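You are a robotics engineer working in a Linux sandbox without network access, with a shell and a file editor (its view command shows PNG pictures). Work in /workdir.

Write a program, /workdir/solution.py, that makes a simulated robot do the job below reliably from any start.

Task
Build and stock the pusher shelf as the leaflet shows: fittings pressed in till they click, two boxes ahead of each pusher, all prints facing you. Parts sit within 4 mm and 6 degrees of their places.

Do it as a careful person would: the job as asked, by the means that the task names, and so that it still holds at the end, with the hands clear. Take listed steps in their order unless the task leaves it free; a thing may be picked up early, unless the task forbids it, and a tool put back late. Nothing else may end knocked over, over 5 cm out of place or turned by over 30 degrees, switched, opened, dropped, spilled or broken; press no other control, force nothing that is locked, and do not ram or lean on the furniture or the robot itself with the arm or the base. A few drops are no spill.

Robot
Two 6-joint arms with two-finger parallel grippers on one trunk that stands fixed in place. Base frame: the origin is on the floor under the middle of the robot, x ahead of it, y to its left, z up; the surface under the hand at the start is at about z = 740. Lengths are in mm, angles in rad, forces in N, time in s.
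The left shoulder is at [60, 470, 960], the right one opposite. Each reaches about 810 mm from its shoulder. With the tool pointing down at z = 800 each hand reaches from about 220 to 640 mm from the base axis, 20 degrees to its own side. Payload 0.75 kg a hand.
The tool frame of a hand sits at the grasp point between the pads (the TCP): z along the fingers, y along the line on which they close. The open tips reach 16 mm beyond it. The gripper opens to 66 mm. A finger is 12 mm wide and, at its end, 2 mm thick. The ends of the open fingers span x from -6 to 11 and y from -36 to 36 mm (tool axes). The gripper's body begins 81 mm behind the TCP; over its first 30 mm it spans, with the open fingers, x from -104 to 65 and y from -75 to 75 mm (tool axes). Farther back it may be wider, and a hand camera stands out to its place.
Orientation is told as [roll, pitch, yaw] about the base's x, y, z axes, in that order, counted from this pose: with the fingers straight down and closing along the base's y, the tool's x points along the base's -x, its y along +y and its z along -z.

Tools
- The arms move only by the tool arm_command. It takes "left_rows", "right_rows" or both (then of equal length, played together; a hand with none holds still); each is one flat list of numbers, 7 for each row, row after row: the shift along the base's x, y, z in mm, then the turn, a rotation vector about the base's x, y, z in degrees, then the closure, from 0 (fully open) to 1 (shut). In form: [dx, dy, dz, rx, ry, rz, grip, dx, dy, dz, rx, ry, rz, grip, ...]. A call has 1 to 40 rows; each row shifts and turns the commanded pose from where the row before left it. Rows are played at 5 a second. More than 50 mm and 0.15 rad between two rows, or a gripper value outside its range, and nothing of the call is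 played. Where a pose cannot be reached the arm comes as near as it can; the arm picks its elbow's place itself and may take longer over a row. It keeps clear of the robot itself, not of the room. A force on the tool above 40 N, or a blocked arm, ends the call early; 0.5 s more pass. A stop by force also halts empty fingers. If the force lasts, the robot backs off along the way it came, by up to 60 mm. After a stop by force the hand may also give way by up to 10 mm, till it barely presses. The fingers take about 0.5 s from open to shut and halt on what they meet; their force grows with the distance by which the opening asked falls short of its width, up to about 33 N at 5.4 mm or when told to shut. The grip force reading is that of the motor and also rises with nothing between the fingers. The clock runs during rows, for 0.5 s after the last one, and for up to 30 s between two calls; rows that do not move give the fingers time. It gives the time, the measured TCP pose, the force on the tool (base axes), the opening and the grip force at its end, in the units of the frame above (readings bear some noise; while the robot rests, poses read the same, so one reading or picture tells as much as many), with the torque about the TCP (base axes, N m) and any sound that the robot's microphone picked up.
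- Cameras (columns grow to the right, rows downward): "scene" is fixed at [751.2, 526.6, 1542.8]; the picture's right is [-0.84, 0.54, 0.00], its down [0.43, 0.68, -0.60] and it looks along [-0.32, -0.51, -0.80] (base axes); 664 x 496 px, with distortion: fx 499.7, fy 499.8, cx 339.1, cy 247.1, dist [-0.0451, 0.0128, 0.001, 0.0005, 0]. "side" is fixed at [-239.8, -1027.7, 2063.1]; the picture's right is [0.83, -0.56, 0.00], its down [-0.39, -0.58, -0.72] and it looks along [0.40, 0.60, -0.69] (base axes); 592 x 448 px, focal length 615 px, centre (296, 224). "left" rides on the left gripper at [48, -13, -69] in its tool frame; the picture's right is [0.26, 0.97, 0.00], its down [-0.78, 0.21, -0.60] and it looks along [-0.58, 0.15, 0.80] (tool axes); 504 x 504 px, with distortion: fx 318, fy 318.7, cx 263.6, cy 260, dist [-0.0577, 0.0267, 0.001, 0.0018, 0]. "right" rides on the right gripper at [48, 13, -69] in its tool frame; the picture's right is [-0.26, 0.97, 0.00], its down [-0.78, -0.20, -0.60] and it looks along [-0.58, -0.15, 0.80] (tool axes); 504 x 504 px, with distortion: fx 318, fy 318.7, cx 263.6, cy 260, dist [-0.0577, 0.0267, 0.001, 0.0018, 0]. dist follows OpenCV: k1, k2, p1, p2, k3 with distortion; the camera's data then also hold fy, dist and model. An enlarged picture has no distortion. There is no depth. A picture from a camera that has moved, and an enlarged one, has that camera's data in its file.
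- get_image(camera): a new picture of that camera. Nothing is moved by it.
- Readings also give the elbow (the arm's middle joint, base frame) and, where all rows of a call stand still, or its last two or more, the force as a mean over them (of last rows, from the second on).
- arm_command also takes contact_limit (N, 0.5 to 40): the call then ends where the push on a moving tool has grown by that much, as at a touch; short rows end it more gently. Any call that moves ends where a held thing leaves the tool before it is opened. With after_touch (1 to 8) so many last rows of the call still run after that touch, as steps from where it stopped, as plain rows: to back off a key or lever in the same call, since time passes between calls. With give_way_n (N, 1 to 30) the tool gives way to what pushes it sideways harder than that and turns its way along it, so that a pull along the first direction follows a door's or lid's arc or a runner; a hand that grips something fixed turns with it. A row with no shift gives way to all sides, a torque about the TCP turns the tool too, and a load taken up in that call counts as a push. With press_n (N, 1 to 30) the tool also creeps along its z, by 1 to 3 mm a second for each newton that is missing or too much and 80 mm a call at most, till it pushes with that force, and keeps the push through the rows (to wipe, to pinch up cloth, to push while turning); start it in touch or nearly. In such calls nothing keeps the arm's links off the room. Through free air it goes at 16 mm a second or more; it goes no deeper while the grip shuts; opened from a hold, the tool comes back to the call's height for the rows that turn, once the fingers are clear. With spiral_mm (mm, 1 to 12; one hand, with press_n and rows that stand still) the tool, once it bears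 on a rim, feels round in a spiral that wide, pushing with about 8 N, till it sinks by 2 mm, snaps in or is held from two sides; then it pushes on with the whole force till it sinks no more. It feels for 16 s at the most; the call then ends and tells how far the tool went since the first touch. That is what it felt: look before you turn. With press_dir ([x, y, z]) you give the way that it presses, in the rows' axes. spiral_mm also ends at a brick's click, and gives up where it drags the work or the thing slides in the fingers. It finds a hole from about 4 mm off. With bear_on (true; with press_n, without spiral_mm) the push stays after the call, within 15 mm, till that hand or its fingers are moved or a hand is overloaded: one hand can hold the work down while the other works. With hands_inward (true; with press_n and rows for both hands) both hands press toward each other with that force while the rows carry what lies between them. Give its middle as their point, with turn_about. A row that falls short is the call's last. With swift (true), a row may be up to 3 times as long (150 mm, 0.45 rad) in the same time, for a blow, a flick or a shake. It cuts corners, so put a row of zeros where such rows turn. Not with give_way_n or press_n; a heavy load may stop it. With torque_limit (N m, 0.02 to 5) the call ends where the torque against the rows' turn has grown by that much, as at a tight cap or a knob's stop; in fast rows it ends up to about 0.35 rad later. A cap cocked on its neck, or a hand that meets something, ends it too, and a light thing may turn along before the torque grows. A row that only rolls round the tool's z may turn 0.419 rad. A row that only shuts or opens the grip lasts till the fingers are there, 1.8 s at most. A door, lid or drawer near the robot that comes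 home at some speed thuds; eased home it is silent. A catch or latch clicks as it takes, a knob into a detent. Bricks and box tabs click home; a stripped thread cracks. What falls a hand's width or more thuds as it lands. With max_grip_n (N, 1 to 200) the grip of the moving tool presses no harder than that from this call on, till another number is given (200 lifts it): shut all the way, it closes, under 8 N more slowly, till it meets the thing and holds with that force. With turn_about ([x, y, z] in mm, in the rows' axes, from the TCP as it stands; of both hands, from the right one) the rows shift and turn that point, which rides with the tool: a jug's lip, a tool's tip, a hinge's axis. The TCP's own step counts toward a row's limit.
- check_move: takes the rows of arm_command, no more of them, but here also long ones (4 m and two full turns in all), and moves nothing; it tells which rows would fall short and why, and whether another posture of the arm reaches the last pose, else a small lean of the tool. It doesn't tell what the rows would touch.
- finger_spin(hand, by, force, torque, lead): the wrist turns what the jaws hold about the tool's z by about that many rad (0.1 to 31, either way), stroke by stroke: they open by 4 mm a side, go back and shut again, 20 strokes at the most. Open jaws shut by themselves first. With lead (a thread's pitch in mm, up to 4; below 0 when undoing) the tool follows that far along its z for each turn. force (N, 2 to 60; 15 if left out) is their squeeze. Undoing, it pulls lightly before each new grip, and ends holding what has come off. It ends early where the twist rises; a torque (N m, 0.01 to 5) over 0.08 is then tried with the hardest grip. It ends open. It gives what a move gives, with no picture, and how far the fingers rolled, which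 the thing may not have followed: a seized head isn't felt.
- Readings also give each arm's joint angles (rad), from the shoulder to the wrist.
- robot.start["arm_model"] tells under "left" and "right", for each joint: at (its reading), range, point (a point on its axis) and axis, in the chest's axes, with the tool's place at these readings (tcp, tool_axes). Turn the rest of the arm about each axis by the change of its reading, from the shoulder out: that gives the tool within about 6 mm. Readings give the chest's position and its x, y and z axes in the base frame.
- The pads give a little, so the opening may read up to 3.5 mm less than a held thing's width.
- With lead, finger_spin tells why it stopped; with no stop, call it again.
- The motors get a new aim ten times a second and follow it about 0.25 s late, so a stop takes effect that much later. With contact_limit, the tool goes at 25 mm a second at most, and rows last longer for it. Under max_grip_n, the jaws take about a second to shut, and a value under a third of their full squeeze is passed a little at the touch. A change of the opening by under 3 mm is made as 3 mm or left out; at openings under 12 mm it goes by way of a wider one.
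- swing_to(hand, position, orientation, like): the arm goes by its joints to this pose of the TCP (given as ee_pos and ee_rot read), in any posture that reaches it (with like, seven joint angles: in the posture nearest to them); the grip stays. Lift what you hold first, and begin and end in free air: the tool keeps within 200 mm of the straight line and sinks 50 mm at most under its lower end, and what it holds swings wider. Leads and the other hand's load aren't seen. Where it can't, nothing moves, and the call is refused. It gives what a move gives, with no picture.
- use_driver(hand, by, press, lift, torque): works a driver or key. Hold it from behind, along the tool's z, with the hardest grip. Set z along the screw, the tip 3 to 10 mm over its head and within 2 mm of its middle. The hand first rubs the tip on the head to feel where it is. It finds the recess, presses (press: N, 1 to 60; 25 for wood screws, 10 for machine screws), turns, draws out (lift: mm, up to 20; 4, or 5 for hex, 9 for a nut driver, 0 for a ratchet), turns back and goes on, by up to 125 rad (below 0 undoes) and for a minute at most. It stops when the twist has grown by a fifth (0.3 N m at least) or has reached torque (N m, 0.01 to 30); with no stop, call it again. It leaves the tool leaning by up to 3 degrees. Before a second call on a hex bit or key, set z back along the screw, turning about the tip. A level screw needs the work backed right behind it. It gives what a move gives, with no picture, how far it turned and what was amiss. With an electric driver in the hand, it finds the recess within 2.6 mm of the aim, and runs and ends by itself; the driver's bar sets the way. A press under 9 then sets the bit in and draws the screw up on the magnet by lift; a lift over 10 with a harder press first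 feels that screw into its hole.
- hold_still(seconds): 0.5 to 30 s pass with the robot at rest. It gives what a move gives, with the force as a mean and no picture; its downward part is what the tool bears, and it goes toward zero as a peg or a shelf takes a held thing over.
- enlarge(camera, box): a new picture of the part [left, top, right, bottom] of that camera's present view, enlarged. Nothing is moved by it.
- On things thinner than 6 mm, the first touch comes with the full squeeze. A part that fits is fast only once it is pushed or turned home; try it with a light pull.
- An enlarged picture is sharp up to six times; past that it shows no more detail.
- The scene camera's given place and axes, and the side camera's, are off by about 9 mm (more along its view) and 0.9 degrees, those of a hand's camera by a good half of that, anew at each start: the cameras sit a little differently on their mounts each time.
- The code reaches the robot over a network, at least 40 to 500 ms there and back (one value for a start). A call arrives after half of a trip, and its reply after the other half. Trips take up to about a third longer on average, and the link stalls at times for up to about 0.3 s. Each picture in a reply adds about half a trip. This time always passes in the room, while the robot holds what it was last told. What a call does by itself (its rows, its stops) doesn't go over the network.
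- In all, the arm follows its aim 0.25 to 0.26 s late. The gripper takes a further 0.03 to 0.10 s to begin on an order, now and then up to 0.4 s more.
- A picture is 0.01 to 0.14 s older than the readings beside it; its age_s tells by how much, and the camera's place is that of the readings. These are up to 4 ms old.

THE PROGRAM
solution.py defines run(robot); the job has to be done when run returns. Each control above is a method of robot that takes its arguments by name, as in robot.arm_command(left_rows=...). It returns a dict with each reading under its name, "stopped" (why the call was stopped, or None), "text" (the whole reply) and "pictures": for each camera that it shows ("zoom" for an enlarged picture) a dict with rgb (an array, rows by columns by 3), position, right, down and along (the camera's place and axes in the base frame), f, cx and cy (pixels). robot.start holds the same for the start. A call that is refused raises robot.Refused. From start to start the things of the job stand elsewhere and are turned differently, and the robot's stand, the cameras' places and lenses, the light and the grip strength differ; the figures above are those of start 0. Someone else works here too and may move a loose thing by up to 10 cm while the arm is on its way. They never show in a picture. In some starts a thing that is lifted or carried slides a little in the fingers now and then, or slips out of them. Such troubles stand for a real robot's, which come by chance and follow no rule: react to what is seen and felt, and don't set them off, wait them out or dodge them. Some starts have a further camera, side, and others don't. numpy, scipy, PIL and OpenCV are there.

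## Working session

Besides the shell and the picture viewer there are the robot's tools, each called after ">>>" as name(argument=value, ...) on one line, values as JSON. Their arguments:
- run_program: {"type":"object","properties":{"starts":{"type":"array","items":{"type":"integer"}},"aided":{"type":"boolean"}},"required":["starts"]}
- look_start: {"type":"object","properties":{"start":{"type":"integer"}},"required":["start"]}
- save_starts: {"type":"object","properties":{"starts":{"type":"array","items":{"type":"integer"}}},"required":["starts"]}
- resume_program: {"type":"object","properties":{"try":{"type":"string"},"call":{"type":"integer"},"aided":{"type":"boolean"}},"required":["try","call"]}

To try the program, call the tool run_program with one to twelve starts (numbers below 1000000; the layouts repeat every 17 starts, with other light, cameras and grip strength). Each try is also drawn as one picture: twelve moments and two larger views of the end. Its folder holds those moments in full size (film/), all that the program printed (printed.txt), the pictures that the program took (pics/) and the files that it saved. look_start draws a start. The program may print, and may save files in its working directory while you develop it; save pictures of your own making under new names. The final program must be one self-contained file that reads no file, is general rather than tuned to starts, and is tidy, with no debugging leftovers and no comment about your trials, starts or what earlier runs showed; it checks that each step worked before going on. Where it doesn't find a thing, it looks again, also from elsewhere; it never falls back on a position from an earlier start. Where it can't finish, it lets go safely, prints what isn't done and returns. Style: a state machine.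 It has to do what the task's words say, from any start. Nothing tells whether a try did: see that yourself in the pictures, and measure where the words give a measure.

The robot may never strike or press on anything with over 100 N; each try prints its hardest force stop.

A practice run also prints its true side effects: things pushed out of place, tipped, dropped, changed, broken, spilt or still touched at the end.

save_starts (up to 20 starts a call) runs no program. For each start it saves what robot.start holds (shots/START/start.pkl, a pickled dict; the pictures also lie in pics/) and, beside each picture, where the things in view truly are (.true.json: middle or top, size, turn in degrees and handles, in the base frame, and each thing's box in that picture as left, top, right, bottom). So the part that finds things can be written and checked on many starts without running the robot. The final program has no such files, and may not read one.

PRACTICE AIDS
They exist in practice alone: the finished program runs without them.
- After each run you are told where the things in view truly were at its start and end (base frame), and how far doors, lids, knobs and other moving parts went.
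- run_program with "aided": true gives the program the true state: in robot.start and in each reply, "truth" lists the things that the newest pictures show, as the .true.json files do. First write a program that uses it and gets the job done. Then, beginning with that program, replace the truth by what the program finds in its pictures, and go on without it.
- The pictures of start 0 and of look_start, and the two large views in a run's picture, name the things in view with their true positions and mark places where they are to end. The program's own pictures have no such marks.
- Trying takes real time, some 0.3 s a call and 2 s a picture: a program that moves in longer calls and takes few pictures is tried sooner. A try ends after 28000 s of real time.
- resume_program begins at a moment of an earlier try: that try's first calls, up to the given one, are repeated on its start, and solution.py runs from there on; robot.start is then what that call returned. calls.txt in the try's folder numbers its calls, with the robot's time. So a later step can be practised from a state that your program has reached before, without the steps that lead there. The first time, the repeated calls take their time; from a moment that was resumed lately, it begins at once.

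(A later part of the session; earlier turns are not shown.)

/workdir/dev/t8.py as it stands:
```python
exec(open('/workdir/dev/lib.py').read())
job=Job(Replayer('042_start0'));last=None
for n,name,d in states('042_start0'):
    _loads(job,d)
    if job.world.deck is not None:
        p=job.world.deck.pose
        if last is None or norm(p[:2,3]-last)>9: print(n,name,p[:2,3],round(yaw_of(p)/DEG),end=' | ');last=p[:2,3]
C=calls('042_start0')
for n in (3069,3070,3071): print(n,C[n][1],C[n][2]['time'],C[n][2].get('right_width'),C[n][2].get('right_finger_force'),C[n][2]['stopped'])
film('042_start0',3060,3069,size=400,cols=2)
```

```bash
cd /workdir && sed -n 1,300p src/g_job.py
```

```text
# --------------------------------------------------------------------------------------------------- job

# How the helper best looks at a part that goes in: azimuth, elevation and distance.
OUTLOOKS = {"fence": (-62, 36, 300), "strip": (-55, 28, 300), "flag": (-50, 28, 330)}
# How high over its seat a fitting may be let go, and how hard a part is pressed in the fingers and under them.
ENTERED = {"track": 4.7, "divider": 3.3, "fence": 6, "strip": 8, "flag": 5}
PRESS_HELD = {"track": 8, "divider": 26, "fence": 29, "strip": 12, "flag": 26}
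PRESS_FREE = {**dict.fromkeys(CLICKING, 32), "strip": 12, **dict.fromkeys(BOX_LOOKS, 9)}


class Job:
    """The state machine.  Each state is a method that does one step, checks it and gives the next state."""

    TROUBLES = 25

    def __init__(self, robot):
        self.link = Link(robot)
        self.arms = {side: Arm(self.link, side) for side in SIGN}
        self.world = World(self.arms)
        self.eyes = Eyes(self.link, self.world)
        self.builder, self.helper = self.arms[BUILDER], self.arms[HELPER]
        self.todo = list(STEPS)
        self.unread, self.lost = [], {}
        self.plan = self.focus = None
        self.troubles = self.retries = self.presses = 0

    def run(self, state=None):
        state = state or self.calibrate
        while state:
            try:
                state = state()
            except Trouble as trouble:
                print(f"Trouble: {trouble}")
                self.troubles += 1
                self.world.setbacks += 1
                state = self.recover if self.troubles < self.TROUBLES + 4 else self.report if state == self.give_up else self.give_up

    # -- moving about

    def move(self, arm, joints):
        """Takes an arm along a free route; the other arm makes room if it has nothing to hold."""
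        other = self.arms[OTHER[arm.side]]
        crowded = arm.blocks(joints).gap(other.blocks(), 40) < 40
        route = None if crowded and not other.load else self.world.route(arm, joints)
        if route is None and not other.load:
            self.send_home(other)
            route = self.world.route(arm, joints)
        if route is None:
            raise Trouble(f"the {arm.side} arm has no free way")
        arm.follow(route)

    def send_home(self, arm):
        if abs(arm.joints - HOME[arm.side]).max() > 0.1:
            route = self.world.route(arm, HOME[arm.side])
            if route is None:
                raise Trouble(f"the {arm.side} arm has no free way home")
            arm.follow(route)

    def hover(self, arm, tool, heights=(70, 95, 120, 150)):
        """Brings the tool to the least height above a pose at which all is clear, with the other arm out of the way."""
        other = self.arms[OTHER[arm.side]]
        if not other.load and arm.blocks(solve_joints(arm.side, tool)).gap(other.blocks(), 60) < 60:
            self.send_home(other)
        options = [solve_joints(arm.side, raised(arm.side, tool, height)) for height in heights]
        gaps = arm.blocks(np.array(options)).gap(self.world.obstacles(), 18)
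        self.move(arm, options[gaps.argmax()])

    def tour(self, viewpoints, centre=(0, 0), sides=SIGN):
        """Views from each of these viewpoints, about a centre, that the free arms can take."""
        views = []
        for arm in (self.arms[side] for side in sides if not self.arms[side].load):
            sign = SIGN[arm.side]
            arm.open_to(FULL_OPENING)
            for x, y, *angles in np.array(viewpoints) * [1, sign, sign, 1, 1, sign]:
                joints = self.world.viewpoint(arm, (centre[X] + x, centre[Y] + y, TABLE), *angles)
                if joints is not None:
                    self.move(arm, joints)
                    views.append(self.eyes.look(arm))
            self.send_home(arm)
        return views

    def missing(self, *kinds):
        """How many things of each kind are needed but not known."""
        needed = Counter(step.kind for step in self.todo if not kinds or step.kind in kinds)
        return needed - Counter(thing.kind for thing in self.world.things if thing not in self.world.built)

    def varied(self, viewpoints):
        """After a trouble, things are looked at from other places than before."""
        return np.array(viewpoints) + self.world.random.normal(0, (25, 25, 15, 5, 15, 10), np.shape(viewpoints)) * (self.troubles > 0)

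    def note_prints(self, views, things):
        self.unread += [box for box in things if box.kind in BOX_LOOKS and read_prints(views, box, self.world.things) < 0.5]

    # -- states: getting to know the table

    def calibrate(self):
        """Finds each camera's place on its hand."""
        for arm in self.arms.values():
            arm.offsets = arm.usual_offsets = np.zeros(6)
            arm.rise(max(1040 - arm.tool[Z, 3], 1))
        for arm in self.arms.values():
            arm.follow([HOME[arm.side]])
        for arm in self.arms.values():
            arm.follow([solve_joints(arm.side, shift(560, 220 * SIGN[arm.side], 1050) @ turn(Y, -45 * DEG) @ TOOL_DOWN)])
            widths = {}
            for opening in (40, 16):
                arm.open_to(opening)
                widths[self.eyes.look(arm)] = arm.width
            if share(calibrate_mount(arm, widths)) < 0.4:
                raise Trouble(f"the {arm.side} camera does not show the fingers clearly")
        return self.survey

    def survey(self):
        """Calibrates the joints on the deck, and finds everything on the table."""
        world, eyes = self.world, self.eyes
        world.things = []
        views = self.tour(self.varied(TABLE_VIEWS))
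        sightings = sight_deck(views)
        if not sightings:
            raise Trouble("the deck is not to be seen")
        rough, _ = agreed(sightings)
        closer = self.tour(self.varied(DECK_VIEWS), rough[:2, 3])
        views += closer
        world.deck = calibrate_on_deck(self.arms, *agreed({**sightings, **sight_deck(closer, rough)}))
        world.things = [world.deck]
        eyes.recalibrate(views)
        for _ in range(3):
            if wanted := self.missing(*BOX_LOOKS) + Counter(stand=int(world.stand is None)):
                eyes.find(views, wanted, TABLE_REGION)
                eyes.recalibrate(views)
                world.stand = next((thing for thing in world.things if thing.kind == "stand"), None)
        if world.stand is None or self.missing(*BOX_LOOKS).total() > 1:
            world.stand = None
            raise Trouble("the stand and the boxes are not all to be seen")
        eyes.find_stand_parts(views)
        eyes.find(views, self.missing(), TABLE_REGION)
        corners = join([thing.hull for thing in world.things]).corners()[..., :2]
        world.bounds = np.array([corners.min((0, 1)) - [0, 15], corners.max((0, 1))])
        eyes.find_leaflet(views)
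        self.note_prints(views, world.loose)
        return self.search if self.missing() else self.choose

    def search(self):
        """Looks again: around the place where something went wrong, then all over the table.

        What is found nowhere may still be, hard to see, where it was, or in the stand: the hand will look closely.
        """
        world, views, known = self.world, [], list(self.world.things)
        if self.focus is not None:
            views = self.tour(self.varied(CLOSE_VIEWS), self.focus, sorted(SIGN, key=lambda side: norm(SHOULDER[side][:2] - self.focus))[:1])
            self.eyes.audit(views)
            self.eyes.find(views, self.missing(), self.focus + [[-230], [230]], toppled=True, propped=True)
        if self.missing() or self.focus is None:
            views += self.tour(self.varied(TABLE_VIEWS))
            self.eyes.audit(views)
            self.eyes.find(views, self.missing(), TABLE_REGION, toppled=True)
            for thing in known:
                if thing not in world.things and self.missing(thing.kind) and world.has_room_for(thing):
                    world.things.append(thing)
            world.expect_in_stand(self.missing(*IN_STAND))
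        self.note_prints(views, [thing for thing in world.things if thing not in known])
        self.lost, self.focus = {**dict.fromkeys(self.missing(), self.focus), **self.lost}, None
        return self.choose

    def read_box(self):
        """Looks squarely at both broad faces of a box whose front is in doubt."""
        box, views = self.plan.thing, []
        arm = self.arms[self.plan.legs[0].side]
        arm.open_to(FULL_OPENING)
        for normal in (box.pose[:3, Y], -box.pose[:3, Y]):
            points = box.middle + 16 * normal + np.outer((-20, 0, 20), box.pose[:3, Z])
            joints = self.world.viewpoint(arm, box.middle, np.arctan2(normal[Y], normal[X]) / DEG + 180, 55, 260, points=points)
            if joints is not None and normal[Z] > -0.5:
                self.move(arm, joints)
                views.append(self.eyes.look(arm))
                self.eyes.confirm(views[-1:], box)
        read_prints(views, box, self.world.things)
        self.unread.remove(box)
        return self.choose

    # -- states: bringing a part

    def choose(self):
        world, self.plan, self.retries = self.world, None, 0
        if not self.todo or self.troubles >= self.TROUBLES:
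            return self.park
        steps = [step for step in self.todo if step.stage == self.todo[0].stage]
        things = [thing for thing in world.loose if thing.kind == steps[0].kind]
        self.plan = world.plan_tidying(steps)
        if not self.plan and not things:
            self.focus = self.lost.get(steps[0].kind)
            raise Trouble(f"no {steps[0].kind} is known")
        if not self.plan and world.deck_is_placed():
            self.plan = world.plan_part(steps, things)
        if not self.plan and not world.deck_is_placed(strictly=True):
            self.plan = world.plan_deck([step for step in self.todo if step.kind == "track"])
        self.plan = self.plan or world.plan_clearing([thing for thing in things if thing.moves < 3 and not thing.base])
        if not self.plan:
            raise Trouble(f"there is no way to go on with the {steps[0].name}")
        return self.read_box if self.plan.thing in self.unread else self.reach

    def reach(self):
        """Brings the fingers to their grip on the thing, looking twice on the way down."""
        world, thing, (side, grip, _) = self.world, self.plan.thing, self.plan.legs[0]
        arm = self.arms[side]

        def goal(height=0.0):
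            return shift(z=height) @ (levelled(thing.pose @ grip.pose) if grip.width else thing.pose @ grip.pose)

        arm.open_to(max(grip.opening, 45))
        self.hover(arm, goal())
        expected = thing.middle
        self.eyes.confirm([self.eyes.look(arm)], thing, afresh=True)
        if norm(thing.middle - expected) > 12:
            raise Trouble(f"the {thing.kind} has been moved")
        arm.open_to(grip.opening)
        arm.go_straight(goal(22))
        if grip.width:
            self.eyes.confirm([self.eyes.look(arm)], thing)
        arm.home_in(goal(20), tolerance=1.5, tries=2)
        floors = TABLE_TOP + join([world.deck.hull, world.stand.hull] * thing.is_propped)
        touches = thing is world.deck or not grip.width or fingers(grip.opening).at(goal(-3)).gap(floors, 1) < 0
        arm.go_straight(goal(3 if touches else 0.5), 8.0)
        left = arm.home_in(goal(2.5 * touches), tolerance=1.2, height_weight=0.25 if touches else 0.7)
        if norm(left * [1, 1, 0.6 if touches else 1]) > 5:
            raise Trouble(f"the {side} hand does not get down to the {thing.kind}")
        if touches:
            arm.touch_down()
        return self.slide_deck if thing is world.deck else self.pick if grip.width else self.drag

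    def pick(self):
        """Shuts the fingers, easing them upward if one catches on an edge below the thing, and lifts it."""
        side, grip, _ = self.plan.legs[0]
        arm = self.arms[side]
        arm.open_to(0)
        for _ in range(4):
            if arm.width > grip.width + 2.5:
                arm.go_straight(shift(z=1) @ arm.tool, 4.0)
        arm.take(self.plan.thing, grip)
        arm.rise(45)
        return self.next_leg()

    def next_leg(self):
        return self.hand_over if len(self.plan.legs) > 1 else self.insert if self.plan.step else self.set_down

    def drag(self):
        """Draws a flat thing along the table under the fingertips."""
        thing, (side, _, poses) = self.plan.thing, self.plan.legs[0]
        arm = self.arms[side]
        arm.push(6)
        arm.haul(poses[-1] @ invert(poses[0]) @ arm.tool)
        arm.ease()
        arm.rise(70)
        thing.pose = poses[-1]
        self.forget(thing)
        self.plan = None
        return self.search

    def slide_deck(self):
        """Takes the deck's weight, and slides and turns it in short moves, making up for how far it trails."""
        world, deck, (side, grip, poses) = self.world, self.world.deck, self.plan.legs[0]
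        arm, gripped = self.arms[side], apply(grip.pose, TIP)
        deck.moves += 1
        if deck.moves % 12 == 0:
            raise Trouble("the deck does not come to its place")
        arm.open_to(0)
        floor = apply(arm.tool, TIP)[Z]
        arm.take_weight(4)
        for pose in (*poses[2:-1:2], *[poses[-1]] * 4):
            lead = yaw_of(invert(deck.pose) @ arm.tool @ invert(grip.pose))
            tips = apply(invert(deck.pose) @ arm.tool, TIP)
            if arm.width < grip.width - 4 or abs(lead) > 28 * DEG or norm(tips - gripped) > 20 or TABLE + tips[Z] > floor + 4.5:
                break
            if norm(difference(deck.pose, pose) * [1, 1, 0, 0, 0, 150]) > 6:
                before = arm.tool
                arm.go_straight(pose @ shift(*tips[:2], floor + 1.5) @ turn(Z, lead) @ shift(*-gripped - (0, 0, TABLE)) @ grip.pose, 10.0)
                world.set_local_poses({deck: flattened(arm.tool @ invert(before) @ deck.pose)})
                views = [self.eyes.look(arm)]
                found = self.eyes.measure(views, {**self.eyes.landmarks(views, deck), deck: BORNE}, (40, *FAR))[deck]
                world.set_local_poses({deck: flattened(deck.pose)})
                if found < FOUND:
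                    break
        arm.ease()
        arm.open_to(grip.opening)
        arm.rise(75)
        self.eyes.confirm([self.eyes.look(arm)], deck, afresh=True)
        return self.choose

    def hand_over(self):
        thing, (giving, taking, *rest) = self.plan.thing, self.plan.legs
        giver, taker = self.arms[giving.side], self.arms[taking.side]

        def goal(distance):
            return thing.pose @ taking.grip.pose @ shift(z=-distance)

        self.move(giver, solve_joints(giver.side, giving.target @ giving.grip.pose))
        taker.open_to(taking.grip.opening + 8)
        self.move(taker, solve_joints(taker.side, goal(65)))
```

```bash
cd /workdir && sed -n 300,600p src/g_job.py
```

```text
        self.move(taker, solve_joints(taker.side, goal(65)))
        self.eyes.confirm([self.eyes.look(taker), self.eyes.look(giver)], thing, afresh=True)
        taker.go_straight(goal(28))
        self.eyes.confirm([self.eyes.look(taker), self.eyes.look(giver)], thing)
        taker.home_in(goal(22), tolerance=1.5, tries=2)
        taker.go_straight(goal(0), 10.0)
        taker.home_in(goal(0), tolerance=1.2, tries=2)
        taker.take(thing, taking.grip)
        self.plan = self.plan._replace(legs=[taking, *rest])
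        giver.let_go(16)
        giver.go_straight(giver.tool @ shift(z=-giving.grip.opening - 25))
        return self.next_leg()

    def set_down(self):
        """Puts the held thing on a free place, or back into the stand."""
        world, thing, (side, _, target) = self.world, self.plan.thing, self.plan.legs[0]
        arm = self.arms[side]
        slot = invert(world.stand.pose) @ target if thing.shape.hull.at(target).gap(world.stand.hull, 1) < 0 else None

        def goal(height):
            return shift(z=height) @ (target if slot is None else world.stand.pose @ slot) @ invert(arm.load.pose)

        self.hover(arm, goal(0), (40, 70, 100))
        if slot is not None:
            views = [self.eyes.look(arm)]
            self.eyes.measure(views, self.eyes.landmarks(views, world.stand), NEAR)
        arm.go_straight(goal(15))
        arm.home_in(goal(14), tolerance=2.5 if slot is None else 1.0)
        arm.go_straight(goal(-1), 6.0, free=False)
        if (arm.tool - goal(0))[Z, 3] > 5:
            arm.touch_down()
        if (arm.tool - goal(0))[Z, 3] > (12 if slot is None else 8) and self.retries < 5:
            raise Trouble(f"the {thing.kind} does not get down")
        arm.ease()
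        arm.let_go(12)
        thing.pose, thing.moves = shift(*(thing.pose - target)[:2, 3]) @ target, thing.moves + 1
        if slot is not None:
            thing.put_on(world.stand, slot)
        arm.rise(75)
        self.eyes.confirm([self.eyes.look(arm)], thing, afresh=True)
        return self.choose

    # -- states: building a part in

    def post(self, arm, thing, poses):
        """Puts an arm's camera where it sees, past the other arm, the foot of a thing that is about to take these poses."""
        world, other = self.world, self.arms[OTHER[arm.side]]
        corners = thing.shape.hull[:1].at(poses[-1]).corners()[0]
        points = corners[corners[:, Z].argsort()[:4]] + [0, 0, 14]
        tools = poses[[0, -1]] @ invert(thing.pose) @ other.tool
        bodies = join([arm_blocks(other.side, joints, other.width) for joints in solve_joints(other.side, tools)])
        arm.open_to(FULL_OPENING)
        outlook = OUTLOOKS.get(thing.kind, (-60, 35, 300)) if arm is self.helper else (35, 40, 290)
        outlook += world.random.uniform((-15, -3, -30), (15, 12, 30)) * (self.retries > 0)
        face = poses[-1, :3, thing.shape.hull.halves[-1].argmin()]
        joints = world.viewpoint(arm, points.mean(0), *outlook, points=points, face=face, also=bodies)
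        if joints is None:
            raise Trouble(f"the place of the {thing.kind} cannot be watched")
        self.move(arm, joints)

    def watch(self, thing):
        middle = (thing.middle + thing.pose[:3, 3]) / 2
        return [self.eyes.look(arm, None if arm.load else middle) for arm in (self.builder, self.helper)]

    def sight(self, thing):
        """Measures a thing against the deck with both cameras; gives its pose in the deck's frame."""
        self.eyes.confirm(self.watch(thing), self.world.deck, thing)
        return self.world.on_deck(thing)

    def line_up(self, thing, pose, tolerance):
        """Brings the held thing to a pose over the deck, by sight, till looking again changes little."""
        arm, world = self.builder, self.world

        def is_near(first, second):
            return abs(difference(first, second) * [1, 1, 0.5, 40, 40, 70]).max() < tolerance

        def approach():
            goal = world.deck.pose @ pose @ invert(arm.load.pose)
            gap = difference(arm.tool, goal)
            if norm(gap[:3]) > 6 or norm(gap[3:5]) > 1.2 * DEG:
                arm.go_straight(shift(z=1) @ goal, 12.0)
            arm.home_in(goal, arm.load.pose[:3, 3], 0.9 * tolerance, 6, 0.4)

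        approach()
        for _ in range(3):
            expected, seen = world.on_deck(thing), self.sight(thing)
            if not is_near(seen, pose):
                approach()
            if is_near(seen, pose) or is_near(seen, expected):
                break

    def insert(self):
        """Brings the part over its seat, where the helper watches it; the clear fence shows only lower down."""
        thing, arm, deck = self.plan.thing, self.builder, self.world.deck
        ways = deck.pose @ self.way_in()
        self.hover(arm, ways[0] @ invert(arm.load.pose), (0, 25, 50, 80))
        self.post(self.helper, thing, ways)
        self.eyes.confirm(self.watch(thing), deck, *[thing] * (thing.kind != "fence"), afresh=True)
        self.presses = 0
        return self.stock if thing.kind in BOX_LOOKS else self.fit_in

    def way_in(self):
        return way_in(self.plan.step) @ invert(self.plan.step.seat) @ self.plan.legs[0].target

    def fit_in(self):
        """Lowers a fitting into its pocket and presses it.

        If it stays on the rim, the hand feels for the way in, or lines it up anew, a little toward its lower end.
        """
        thing, step, target, arm, deck = self.plan.thing, self.plan.step, self.plan.legs[0].target, self.builder, self.world.deck
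        _, low, home = self.way_in()
        clicks, depth = self.link.clicks, (home - low)[:3, 3]
        half = thing.shape.length * thing.shape.hull.halves[0] * (thing.kind != "flag")
        for attempt in range(4):
            if attempt % 2 and thing.kind not in ("fence", "strip"):
                arm.feel_in(10)
            else:
                if attempt:
                    arm.rise(max((low - self.world.on_deck(thing))[Z, 3], 0) + 3)
                self.line_up(thing, low, 0.9)
                arm.go_straight(shift(*deck.pose[:3, :3] @ depth) @ arm.tool, 3.0, free=False)
            arm.press(PRESS_HELD[thing.kind], arm.load.pose[:3, 3])
            arm.ease()
            if self.link.clicks > clicks:
                self.release(target)
                return self.step_done
            seen = self.sight(thing)
            ends = apply(seen, [-half, half])
            heights = ends[:, Z] - step.seat[Z, 3]
            if (heights.mean() if thing.kind == "track" else heights.max()) < ENTERED[thing.kind] and norm((seen - target)[:2, 3]) < 4.5:
                self.release(between(seen, target, 2)[1])
                return self.press_home if thing.kind in CLICKING else self.check
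            if np.ptp(heights) > 2:
                low = shift(*1.5 * unit(ends[heights.argmin()] - ends[heights.argmax()])[:2]) @ low
        raise Trouble(f"the {step.name} does not go in")

    def release(self, seat):
        """Lets go of a fitting and draws back; the leaning strip is first nudged upright, so that it drops home."""
        thing, arm, deck = self.plan.thing, self.builder, self.world.deck
        arm.let_go(5)
        thing.put_on(deck, seat)
        if thing.kind == "strip":
            arm.go_straight(shift(*3 * deck.pose[:3, Y]) @ arm.tool, 4.0, free=False)
        arm.go_straight(arm.tool @ shift(z=-25), 10.0)
        arm.rise(40)

    def stock(self):
        """Pushes the pusher back with the box, and lowers the box behind the fence; if it lands on a divider, tries beside."""
        thing, arm, world = self.plan.thing, self.builder, self.world
        high, back, down = self.way_in()
        ahead = [box for box in world.built if box.kind == thing.kind]

        def reaches(pose):
            arm.go_straight(world.deck.pose @ pose @ invert(arm.load.pose), 6.0, free=False)
            return world.on_deck(thing)[Z, 3] < pose[Z, 3] + 6

        self.line_up(thing, high, 2.0)
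        if world.on_deck(thing)[Z, 3] > high[Z, 3] + 8 or not reaches(back):
            raise Trouble(f"the {self.plan.step.name} stands on something")
        for box in ahead:
            box.put_on(world.deck, shift(y=33) @ self.plan.step.seat)
        for aside in shift(x=np.array([0, 2.5, -2.5, 0])):
            self.line_up(thing, aside @ back, 1.5)
            if reaches(aside @ shift(z=-20) @ back) and reaches(aside @ down):
                arm.let_go(16)
                thing.put_on(world.deck, self.plan.step.seat)
                for box in ahead:
                    box.put_on(world.deck, shift(y=28) @ self.plan.step.seat)
                arm.rise(45)
                return self.press_home if ahead else self.check
            arm.rise(max(back[Z, 3] - world.on_deck(thing)[Z, 3], 1))
        raise Trouble(f"the {self.plan.step.name} does not go down")

    def press_home(self):
        """Presses a part down with the shut fingertips, on its higher side, and draws it toward its seat."""
        thing, target, arm, deck = self.plan.thing, self.plan.legs[0].target, self.builder, self.world.deck
        self.presses += 1
        top = 10 if thing.kind == "track" else thing.shape.hull.corners()[..., Z].max()
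        halves = thing.shape.hull.halves[0, :2]
        along, most = np.eye(3)[halves.argmax()], min(0.4 * halves.max(), 28)
        asides = (np.clip(400 * thing.seat[Z, :3] @ along, -most, most), 0, most, -most)
        grips = (self.world.touch(BUILDER, thing, aside * along + [0, 0, top]) for aside in asides)
        grip = next((grip for grip in grips if grip.merit > UNFIT / 2), None)
        if grip is None:
            raise Trouble(f"the {thing.kind} cannot be reached to press it")
        self.hover(arm, thing.pose @ grip.pose, (35, 60, 90))
        arm.open_to(0)
        arm.go_straight(shift(z=16) @ thing.pose @ grip.pose, 12.0)
        if norm(arm.home_in(shift(z=15) @ thing.pose @ grip.pose, tolerance=1.5, tries=3)[:2]) > 4:
            raise Trouble(f"the fingertips do not get over the {thing.kind}")
        clicks = self.link.clicks
        arm.go_straight(thing.pose @ grip.pose, 5.0, free=False)
        astray = (apply(deck.pose @ target @ grip.pose, TIP) - apply(thing.pose @ grip.pose, TIP))[:2]
        if norm(astray) > 3:
            arm.push(4)
            arm.haul(shift(*astray) @ arm.tool)
        arm.press(PRESS_FREE[thing.kind])
        arm.ease()
        arm.rise(60)
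        thing.put_on(deck, between(thing.seat, target, 2)[1])
        return self.step_done if self.link.clicks > clicks else self.check

    def check(self):
        """Looks at a part that was let go without a click: it is in its seat, is pressed again or is taken up anew."""
        thing, target = self.plan.thing, self.plan.legs[0].target
        for arm in (self.builder, self.helper):
            self.post(arm, thing, thing.pose[None])
        error = abs(difference(target, self.sight(thing)))
        off, askew = error[:2].max(), norm(error[3:]) / DEG - self.presses
        if thing.kind in BOX_LOOKS:
            is_home = off < 6 and error[Z] < 2 and askew < 3
        elif thing.kind in CLICKING:
            is_home = off < 3.8 and error[Z] < 0.7 and askew < 3 and self.presses > 1
        else:
            is_home = off < 3.8 and error[Z] < 2.5 and askew < 5.5
        if is_home:
            return self.step_done
        if off < 9 and askew < 20 and self.presses < 3:
            return self.press_home
        if self.retries < 2:
            self.retries += 1
            thing.put_on(self.world.deck, between(thing.seat, target, 2)[1])
            return self.check
        print(f"The {self.plan.step.name} is not in its seat.")
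        self.troubles += 1
        thing.base = None
        return self.choose

    def step_done(self):
        if self.plan.thing.kind in CLICKING:
            self.plan.thing.put_on(self.world.deck, self.plan.legs[0].target)
        self.todo.remove(self.plan.step)
        self.world.setbacks = 0
        print(f"The {self.plan.step.name} is in.")
        return self.choose

    # -- states: after a trouble, and at the end

    def forget(self, thing):
        """Strikes a part whose place is in doubt off the list; the search begins where it was last."""
        self.focus = self.lost[thing.kind] = thing.middle[:2]
        thing.moves += thing.base is self.world.stand
        if thing is not self.world.deck and (thing.base is not self.world.stand or thing.moves > 1):
            self.world.things.remove(thing)

    def recover(self):
        """Draws the hands back.  A held part is tried again, and then put down; one left at its seat is checked."""
        world = self.world
        for arm in self.arms.values():
            if not arm.holding:
                arm.let_go(10)
        for arm in sorted(self.arms.values(), key=lambda arm: arm.holding):
            near = join([thing.hull for thing in world.things if world.holders.get(thing) is not arm]) + TABLE_TOP
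            if arm.blocks().gap(near, 25) < 25:
                arm.back_off()
        if world.stand is None:
            return self.calibrate if self.troubles < 4 else self.report
        for thing, arm in world.holders.items():
            self.retries += 1
            if self.retries > 3 or self.troubles >= self.TROUBLES:
                self.plan = world.plan_put_down(arm)
            return self.review if self.retries == 2 else self.next_leg()
        if self.plan:
            thing, step = self.plan.thing, self.plan.step
            if step and len(self.plan.legs) == 1 and norm((world.on_deck(thing) - step.seat)[:3, 3]) < 40 and self.retries < 5:
                self.retries += 1
                thing.put_on(world.deck, between(world.on_deck(thing), self.plan.legs[0].target, 2)[1])
                return self.check
            self.forget(thing)
        self.plan = None
        return self.search if self.troubles < self.TROUBLES else self.park

    def review(self):
        """While one hand holds a part, the other looks whether the deck has been moved."""
        world, holder = self.world, self.arms[self.plan.legs[0].side]
        self.send_home(holder)
        self.eyes.audit(self.tour(self.varied(CLOSE_VIEWS), world.deck.pose[:2, 3]))
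        if self.plan.step and not world.deck_is_placed():
            self.plan = world.plan_put_down(holder)
        return self.next_leg()

    def give_up(self):
        """Lowers what is still held till it rests on something, and lets go."""
        for thing, arm in self.world.holders.items():
            arm.send([(0, 0, -10, 0, 0, 0)] * int((thing.hull.corners()[..., Z].min() - TABLE) / 10 + 2), contact_limit=6)
            arm.let_go(12)
            arm.back_off()
        return self.report

    def park(self):
        for arm in self.arms.values():
            self.send_home(arm)
        return self.report

    def report(self):
        print("Not done: " + ", ".join(step.name for step in self.todo) if self.todo else "The shelf is built and stocked.")
        return None


def run(robot):
    Job(robot).run()
```

```bash
cd /workdir && cat dev/tcal.py tmp/q.py dev/log.py tmp/t8.py build.py
```

```text
exec(open('/workdir/dev/lib.py').read())
for run in sys.argv[1:]:
    run=os.path.basename(run);S=states(run);k=[i for i,s in enumerate(S) if s[1]=='survey'][0];job,st=job_at(run,S[k][0],'survey');t0=time.time()
    V=views_between(job,job.link.robot.C,S[k][0]+1,S[k+1][0]);A,B=V[:14],V[14:]
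    for v in V: v.others=NOTHING
    s=sight_deck(A);rough,_=agreed(s);p,s=agreed({**s,**sight_deck(B,rough)});w=job.world;w.deck=calibrate_on_deck(job.arms,p,s);w.things=[w.deck]
    q=job.eyes.recalibrate(V);job.eyes.find(V,job.missing(*BOX_LOOKS)+Counter(stand=1),TABLE_REGION);q2=job.eyes.recalibrate(V)
    old=Job(job.link.robot);_loads(old,[x for x in S if x[1]=='choose'][0][2])
    print(run,len(V),'sightings',sorted(Counter(v.side[0] for v in s).items()),'%.2f %.2f'%(q,q2),len(w.things),'doff',*['%.1f'%(abs(job.arms[x].offsets-old.arms[x].offsets).max()/DEG) for x in SIGN],'%.0fs'%(time.time()-t0),flush=True)
exec(open('/workdir/dev/lib.py').read())
run=sys.argv[1];S=states(run);k=[i for i,s in enumerate(S) if s[1]=='survey'][0];job,st=job_at(run,S[k][0],'survey');t0=time.time()
V=views_between(job,job.link.robot.C,S[k][0]+1,S[k+1][0]);A,B=V[:14],V[14:]
for v in V: v.others=NOTHING
s=sight_deck(A);rough,_=agreed(s);p,s=agreed({**s,**sight_deck(B,rough)});w=job.world
old=Job(job.link.robot);_loads(old,[x for x in S if x[1]=='choose'][0][2]);D=old.world.deck;print(D.pose[:3,3],yaw_of(D.pose)/DEG,[a.offsets/DEG for a in old.arms.values()])
for v,P in s.items():
    a=old.arms[v.side];true=v.pose@invert(tool_pose(v.side,v.joints+a.offsets)@a.mount)@D.pose;c=SHAPES['slab'].hull.corners()[0,1::2]
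    e=min((norm(v.project(apply(true@turn(Z,f),c))-v.project(apply(P,c))) for f in (0,np.pi)),key=sum)
    print(V.index(v),v.side,P[:3,3],round(yaw_of(P)/DEG),e.round())
w.deck=calibrate_on_deck(job.arms,p,s);w.things=[w.deck];print(w.deck.pose[:3,3],yaw_of(w.deck.pose)/DEG,[a.offsets/DEG for a in job.arms.values()])
for i in range(3): print(job.eyes.recalibrate(V),[a.offsets/DEG for a in job.arms.values()])


import pickle as _pickle, time as _time, traceback as _tb, io as _io, base64 as _b64, sys as _sys
np.set_printoptions(suppress=True, precision=1, linewidth=200)
class _P(_pickle.Pickler):
    def persistent_id(s, o):
        if isinstance(o, type) and globals().get(o.__name__) is o and o.__name__ not in ('Counter',): return 'c:' + o.__name__
        if isinstance(o, Link): return 'link'
        if isinstance(o, Shape): return 's:' + [k for k, v in SHAPES.items() if v is o][0]
def _dumps(job):
    f = _io.BytesIO(); _P(f).dump(dict(job.__dict__, clicks=job.link.clicks)); return f.getvalue()
def _loads(job, data):
    class U(_pickle.Unpickler):
        def persistent_load(s, i): return job.link if i == 'link' else globals()[i[2:]] if i[0] == 'c' else SHAPES[i[2:]]
    job.__dict__.update(U(_io.BytesIO(data)).load()); job.link.clicks = job.__dict__.pop('clicks')
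    job.__dict__.setdefault('lost', {}); job.eyes.__dict__.setdefault('misses', Counter()); job.world.__dict__.setdefault('setbacks', 0)
class _Logger:
    def __init__(s, robot, n=0):
        s.r = robot; s.start = robot.start; s.Refused = robot.Refused; s.n = n; s.f = open('calls.pkl', 'wb'); s.t = 0
        s.put(('start', {'n': n}, robot.start))
    def put(s, item):
        name, kw, r = item; r = dict(r)
        if 'pictures' in r:
            r['pictures'] = {k: dict(p, rgb=cv2.imencode('.png', p['rgb'])[1]) for k, p in r['pictures'].items() if name in ('start', 'get_image', 'enlarge')}
        _pickle.dump((name, kw, r), s.f); s.f.flush()
    def __getattr__(s, name):
        def f(**kw):
            r = getattr(s.r, name)(**kw); s.n += 1; s.put((name, kw, r)); s.t = r.get('time', s.t)
            if r.get('heard'): _say('      heard', r['heard'])
            return r
        return f
_LOG = [None, None]
def _say(*a, **k):
    if _LOG[0]: print(*a, **k, file=_LOG[0], flush=True)
def _wrap(cls, name, before=None, after=None):
    inner = getattr(cls, name)
    def f(s, *a, **kw):
        t = _time.process_time(); b = before and before(s, *a, **kw)
        try: r = inner(s, *a, **kw)
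        except Trouble as e:
            if cls is Job: _say('  TROUBLE in', name, e)
            raise
        if after: after(s, r, b, _time.process_time() - t, *a, **kw)
        return r
    f.__name__ = name; setattr(cls, name, f)
def _n(): return getattr(_LOG[1], 'n', 0)
def _state(name):
    def before(job):
        p = job.plan; d = ''
        if name == 'reach': d = '%s %s score %.0f at %s legs %s' % (p.thing.kind, p.step and p.step.name, p.score, p.thing.middle, [(l.side, l.grip.width, round(float(np.arccos(-l.grip.pose[2, 2].clip(-1, 1)) / DEG))) for l in p.legs])
        if name == 'slide_deck': d = '%s grip %s %s lean %.0f ' % (p.legs[0].side, p.legs[0].grip.width, apply(p.legs[0].grip.pose, TIP), np.arccos(-p.legs[0].grip.pose[2, 2]) / DEG) + ' -> '.join('%.0f,%.0f,%.0f' % (*q[:2, 3], yaw_of(q) / DEG) for q in p.legs[0].target[[0, -1]])
        _say('[%d t=%.0f] %s %s' % (_n(), getattr(_LOG[1], 't', 0), name, d))
        if isinstance(_LOG[1], _Logger):
            with open('states.pkl', 'ab') as f: _pickle.dump((_n(), name, _dumps(job)), f)
    def after(job, r, b, t):
        if name == 'survey':
            for th in job.world.things: _say('    ', th.kind, th.middle, round(yaw_of(th.pose) / DEG), 'UNREAD' * (th in job.unread))
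            _say('     offsets', [a.offsets / DEG for a in job.arms.values()], 'cpu %.0f' % t)
    _wrap(Job, name, before, after)
for _s in 'calibrate survey choose reach pick drag slide_deck hand_over set_down insert fit_in stock press_home check give_up step_done search recover read_box review inspect report park'.split():
    if hasattr(Job, _s): _state(_s)
def _m0(e, views, fr, reaches, steady=None):
    return {t: t.pose for t in fr}
def _m1(e, r, b, t, views, fr, reaches, steady=None):
    first = next(iter(fr)); held = [a for a in e.arms.values() if a.load]
    d = difference(b[first], first.pose)
    if reaches[0] == 40 and _JOB:
        side, grip, poses = _JOB[0].plan.legs[0]; arm = e.arms[side]; deck = e.world.deck
        return _say('    %d stroke %.0f,%.0f,%.0f z%.1f lead %.0f tips %s w %.1f F %s Tz %s sh %.2f' % (_n(), *deck.pose[:2, 3], yaw_of(deck.pose) / DEG, deck.pose[2, 3] - TABLE, yaw_of(invert(deck.pose) @ arm.tool @ invert(grip.pose)) / DEG, apply(invert(deck.pose) @ arm.tool, TIP) - apply(grip.pose, TIP), arm.width, arm.reading('contact_force'), arm.reading('torque')[2], r[deck]))
    if reaches is FAR: return _say('      try %d' % (100 * r[first]), d[:3], end='')
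    _say('    %d measure %s d=%s' % (_n(), ' '.join('%s%d' % (k.kind[:2], 100 * v) for k, v in r.items()), d * [1, 1, 1, 57, 57, 57]), 'drift', *[((e.arms[v.side].offsets - e.arms[v.side].usual_offsets) * 1e3).round().astype(int) for v in views],
         *['hand %s' % (difference(np.eye(4), shift(*-TIP) @ a.load.pose @ a.load.grip.pose @ shift(*TIP)) * [1, 1, 1, 57, 57, 57]) for a in held], '%.1fs' % t)
_wrap(Eyes, 'measure', _m0, _m1)
_wrap(Job, 'sight', None, lambda j, r, b, t, th, *a, **k: _say('      sight', difference(j.plan.legs[-1].target, r) * [1, 1, 1, 57, 57, 57]))
_wrap(Arm, 'home_in', lambda s, *a, **k: _n(), lambda s, r, b, t, *a, **k: _say('    %d home_in %d moves left %s' % (_n(), _n() - b, r)))
_wrap(Arm, 'push', None, lambda s, r, b, t, *a, **k: _say('    %d push F %s tip %s' % (_n(), s.reading('contact_force'), apply(s.tool, TIP))))
_wrap(Arm, 'ease', None, lambda s, r, b, t, *a, **k: _say('    %d ease F %s tip %s' % (_n(), s.reading('contact_force'), apply(s.tool, TIP))))
_wrap(Arm, 'take_weight', None, lambda s, r, b, t, *a, **k: _say('    %d take_weight %s F %s' % (_n(), s.burden * 1e3, s.reading('contact_force'))))
_wrap(Arm, 'touch_down', None, lambda s, r, b, t, *a, **k: _say('    %d touch_down F %s tip %s' % (_n(), s.reading('contact_force'), apply(s.tool, TIP))))
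_wrap(Arm, 'take', None, lambda s, r, b, t, *a, **k: _say('    %d take width %.1f tip %s' % (_n(), s.width, apply(s.tool, TIP))))
_RESUME = None
_JOB = []
_STOP = None
def _one_thread():
    import ctypes
    cv2.setNumThreads(1)
        for f in ('scipy_openblas_set_num_threads64_', 'scipy_openblas_set_num_threads'):
            try: getattr(ctypes.CDLL(p), f)(1)
            except Exception: pass
def run(robot):
    try: _one_thread()
    except Exception as e: print(e)
    _LOG[0] = open('log.txt', 'w'); _LOG[1] = _Logger(robot, _RESUME[0] if _RESUME else 0)
    job = Job(_LOG[1]); state = None; _JOB.append(job)
    if _STOP: _STOP(job)
    if _RESUME:
        job.link.readings.update(_RESUME[4]); _LOG[1].start = _RESUME[3]; job.link.readings.update(robot.start)
        _loads(job, _RESUME[2]); state = getattr(job, _RESUME[1])
    try: job.run(state)
    except Exception: _say(_tb.format_exc()); print(_tb.format_exc()[-600:])
    import resource; _say('END', _n(), _LOG[1].t, 'cpu %.0f' % _time.process_time(), 'MB', resource.getrusage(0).ru_maxrss >> 10)
def _STOP(job):
    job.TROUBLES=12
#!/usr/bin/env python3
"""build.py final | dev [extra.py] | resume RUN CALL [extra.py]"""
import sys,glob,pickle,base64,zlib
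src=''.join(open(f).read() for f in sorted(glob.glob('/workdir/src/*.py')));a=sys.argv[1:]
if a[0]!='final':
    src+=open('/workdir/dev/log.py').read()
    if a[0]=='resume':
        exec(open('/workdir/dev/lib.py').read());run=rundir(a[1]);n=int(a[2]);C=calls(run);n0=C[0][1].get('n',0)
        S=[s for s in states(run) if s[0]==n];S=S[0] if len(a)<4 or a[3].endswith('.py') else [s for s in S if s[1]==a[3]][0]
        rd={}
        for c in C[:n-n0+1]: rd.update({k:v for k,v in c[2].items() if k!='pictures'})
        start=first_start(run);start={'pictures':{k:dict(p,rgb=np.zeros(p['rgb'].shape,np.uint8)) for k,p in start['pictures'].items()}}
        src+='\nimport zlib as _z\n_RESUME=_pickle.loads(_z.decompress(_b64.b64decode(%r)))\n'%base64.b64encode(zlib.compress(pickle.dumps((*S,start,rd))))
        print('resume',run,S[:2])
    if a[-1].endswith('.py'): src+='\n'+open(a[-1]).read()
open('/workdir/solution.py','w').write(src)
```

```bash
cd /workdir && export OMP_NUM_THREADS=1 OPENBLAS_NUM_THREADS=1 && python3 tmp/q.py 050_start81; diff tmp/src_053/c_vision.py src/c_vision.py; diff tmp/src_053/g_job.py src/g_job.py
```

```text
[516.8  30.  740. ] -90.07695147863053 [array([-1. ,  0.1, -0.4,  1.5,  3.5, -1.9]), array([ 0.6, -0.3,  0.5, -1.3,  1.1, -1.3])]
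4 left [553.1  29.1 727.3] 90 [0. 1. 1. 1.]
5 left [555.5  19.2 724.7] 91 [0. 3. 2. 7.]
7 right [545.8  55.3 712.7] 88 [12. 16.  2.  8.]
8 right [536.3  46.2 730.7] 89 [ 1. 11.  5.  8.]
12 right [541.8  40.4 746.3] 88 [2. 1. 2. 2.]
14 left [526.2  -2.  761.6] 90 [ 1. 25.  3. 27.]
15 left [540.7  24.2 732. ] 92 [1. 2. 3. 5.]
16 left [544.3  19.3 741.8] 92 [ 8.  6. 15.  4.]
17 left [543.8  38.6 737.6] 89 [24. 26. 38. 53.]
18 right [532.2  36.1 731.5] 87 [ 2. 24.  9. 22.]
19 right [531.4  43.8 737.5] 88 [ 1. 13.  1.  3.]
20 right [531.1  45.  738.7] 88 [1. 9. 1. 2.]
21 right [530.6  38.9 727.8] 89 [ 2. 16.  8. 11.]
[535.4  25.3 740. ] -91.16071749942462 [array([-0.5,  0.6, -1.8,  0.2,  1.9, -2.1]), array([-0.6, -1.3,  0.6, -1.5,  0.5, -1.4])]
0.5397427849764533 [array([-0. ,  0.5, -1.4,  0.6,  2.1, -2. ]), array([-0.3, -0.4,  0.4, -1.5,  1.1, -1.1])]
0.5523704825496608 [array([-0.5,  0.4, -1.2,  1.1,  2.3, -2.1]), array([ 0.1, -0.4,  0.4, -1.5,  1.1, -1. ])]
0.5873544417232409 [array([-0.8,  1.2, -2.2,  1.5,  3.1, -2.4]), array([ 0.2, -0.3,  0.3, -1.5,  1.1, -0.9])]
333c333
< def sight_deck(views):
---
> def sight_deck(views, *hints):
336,339c336,339
<     for view in (view for view in views if view.shows(np.array([[540.0, 0.0, TABLE]]))[0]):
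<         least = 0.55
<         for pose, quarter in itertools.product(Chart([view], (330, -300), (800, 320)).search("slab", np.eye(4), 2), (0, 1)):
<             start = pose @ turn(Z, quarter * np.pi / 2)
---
>     for view in (view for view in views if hints or view.shows(np.array([[540.0, 0.0, TABLE]]))[0]):
>         least, camera = 0.55, view.pose
>         poses = Chart([view], (330, -300), (800, 320)).search("slab", np.eye(4), 2)
>         for start in (*hints, *poses, *(pose @ turn(Z, np.pi / 2) for pose in poses)):
343c343
<                 slab.pose = start @ twist(values)
---
>                 view.pose = start @ twist(values) @ invert(start) @ camera
347c347,348
<                 least, sightings[view] = found, slab.pose
---
>                 least, sightings[view] = found, camera @ invert(view.pose) @ start
>         view.pose = camera
351,352c352,353
< def calibrate_on_deck(arms, sightings):
<     """Calibrates the joints, given where the deck seems to be in each of several views; gives the deck."""
---
> def agreed(sightings):
>     """The pose on the table that the sightings agree on best, and those near it, turned the same way round."""
357,359c358
<     slab = Thing("slab", on_table(*poses[middle, :2, 3], yaw_of(poses[middle])))
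<     corners = slab.shape.hull.corners()[0, 1::2]
<     seen = {view: view.project(apply(pose @ turn(Z, np.pi * (np.cos(angle) < 0)), corners))
---
>     near = {view: pose @ turn(Z, np.pi * (np.cos(angle) < 0))
360a360,367
>     return on_table(*poses[middle, :2, 3], yaw_of(poses[middle])), near
> 
> 
> def calibrate_on_deck(arms, start, sightings):
>     """Calibrates the joints, given about where the deck is and where it seems to be in several views; gives the deck."""
>     slab = Thing("slab", start)
>     corners = slab.shape.hull.corners()[0, 1::2]
>     seen = {view: view.project(apply(pose, corners)) for view, pose in sightings.items()}
123c123,124
<         closer = self.tour(self.varied(DECK_VIEWS), np.median([pose[:2, 3] for pose in sightings.values()], 0))
---
>         rough, _ = agreed(sightings)
>         closer = self.tour(self.varied(DECK_VIEWS), rough[:2, 3])
125c126
<         world.deck = calibrate_on_deck(self.arms, {**sightings, **sight_deck(closer)})
---
>         world.deck = calibrate_on_deck(self.arms, *agreed({**sightings, **sight_deck(closer, rough)}))
456c457,458
<         reaches(back)
---
>         if world.on_deck(thing)[Z, 3] > high[Z, 3] + 8 or not reaches(back):
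>             raise Trouble(f"the {self.plan.step.name} stands on something")
```

```bash
cd /workdir && export OMP_NUM_THREADS=1 OPENBLAS_NUM_THREADS=1 && grep -n "slab" src/b_shapes.py; sed -n 1,200p dev/lib.py | grep -n "^def \|^class " ; sed -n '/^def overlay/,/^def /p' dev/lib.py; sed -n '/^def panel/,/^def /p' dev/lib.py;  sed -n '/^def deck_shape/,/^def /p' src/b_shapes.py
```

```text
163:    "slab": Shape(blocks(BLACK, (-114, 114, -88.5, 88.5, 0, DECK_TOP)), "dark"),
6:def rundir(run): return run if os.path.isdir(run) else sorted(glob.glob(f'/workdir/runs/*{run}')+glob.glob(f'/workdir/runs/{run}_*'))[-1]
7:def states(run):
12:def start_no(run): return int(rundir(run).split('start')[-1].split('_')[0])
13:def first_start(run):
20:class Pic(dict):
24:def calls(run):
32:def bgr(rgb,g=0.75): return (255*(rgb[:,:,::-1]/255.)**g).astype(np.uint8)
33:def truths(st):
38:class FakeRobot:
40:def replay(run):
46:def true_thing(t):
52:def overlay(v,things,k=1,around=(),mask=False):
63:def load_survey():
71:def centre(t): return t.hull.corners().mean((0,1))
72:def err(t,T):
78:def crop(v,t,around=(),k=3,size=300,plain=False):
81:def align(K,T):
94:def top(things,k=0.36,extra=()):
104:class Replayer:
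121:def job_at(run,n,name=None):
125:def load_sv(st):
131:def upto(run,n,name=None,nth=1):
145:def show(job,views,things=None,k=1,out='tmp/a.png'):
148:def film(run,a,b,size=250,cols=5,out='tmp/a.png',step=1):
154:def sights(run,n,name):
164:def panel(S,out='tmp/a.png',size=504,plain=False):
173:class _NoRobot:
175:def load_sight(d):
180:def all_sights(*runs): return [d for f in sorted(glob.glob('/workdir/tmp/sights_*.pkl')) if not runs or any(r in f for r in runs) for d in pickle.load(open(f,'rb'))]
181:def views_between(job,C,a,b):
190:def load_drop(d):
192:def all_drops(): return pickle.load(open('/workdir/tmp/drops.pkl','rb'))
def overlay(v,things,k=1,around=(),mask=False):
    im=cv2.resize(bgr(v.image),None,fx=k,fy=k,interpolation=cv2.INTER_CUBIC)
    if mask:
        m=cv2.resize(v.free,None,fx=k,fy=k,interpolation=cv2.INTER_NEAREST);cs,_=cv2.findContours(m,cv2.RETR_LIST,cv2.CHAIN_APPROX_SIMPLE);cv2.drawContours(im,cs,-1,(255,0,255),1)
    scene=join([t.parts for t in (*things,*around)])+TABLE_TOP+v.others
    for t in things:
        a,b,st=t.outline(v,scene)
        for a,b,s in zip(v.project(apply(t.pose,a)),v.project(apply(t.pose,b)),norm(st)):
            a,b=(a+.5)*k-.5,(b+.5)*k-.5
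            cv2.line(im,tuple(((a*.8+b*.2)*16).astype(int)),tuple(((b*.8+a*.2)*16).astype(int)),(0,255,0) if s>.4 else (0,0,255),1,cv2.LINE_AA,4)
    return im
def load_survey():
def panel(S,out='tmp/a.png',size=504,plain=False):
    rows=[]
    for n,views,things,idx in S:
        t=things[idx[-1]];row=[]
        for v in views:
            for shown in ([[]] if plain else [])+[[t]]:
                im=cv2.resize(overlay(v,shown,1,[u for u in things if u is not t]),(size,size),interpolation=cv2.INTER_AREA);cv2.putText(im,str(n),(3,14),0,.5,(0,0,255),1);row.append(im)
        rows.append(np.hstack(row))
    cv2.imwrite('/workdir/'+out,np.vstack(rows))
class _NoRobot:
    start={};Refused=ZeroDivisionError
def load_sight(d):
```

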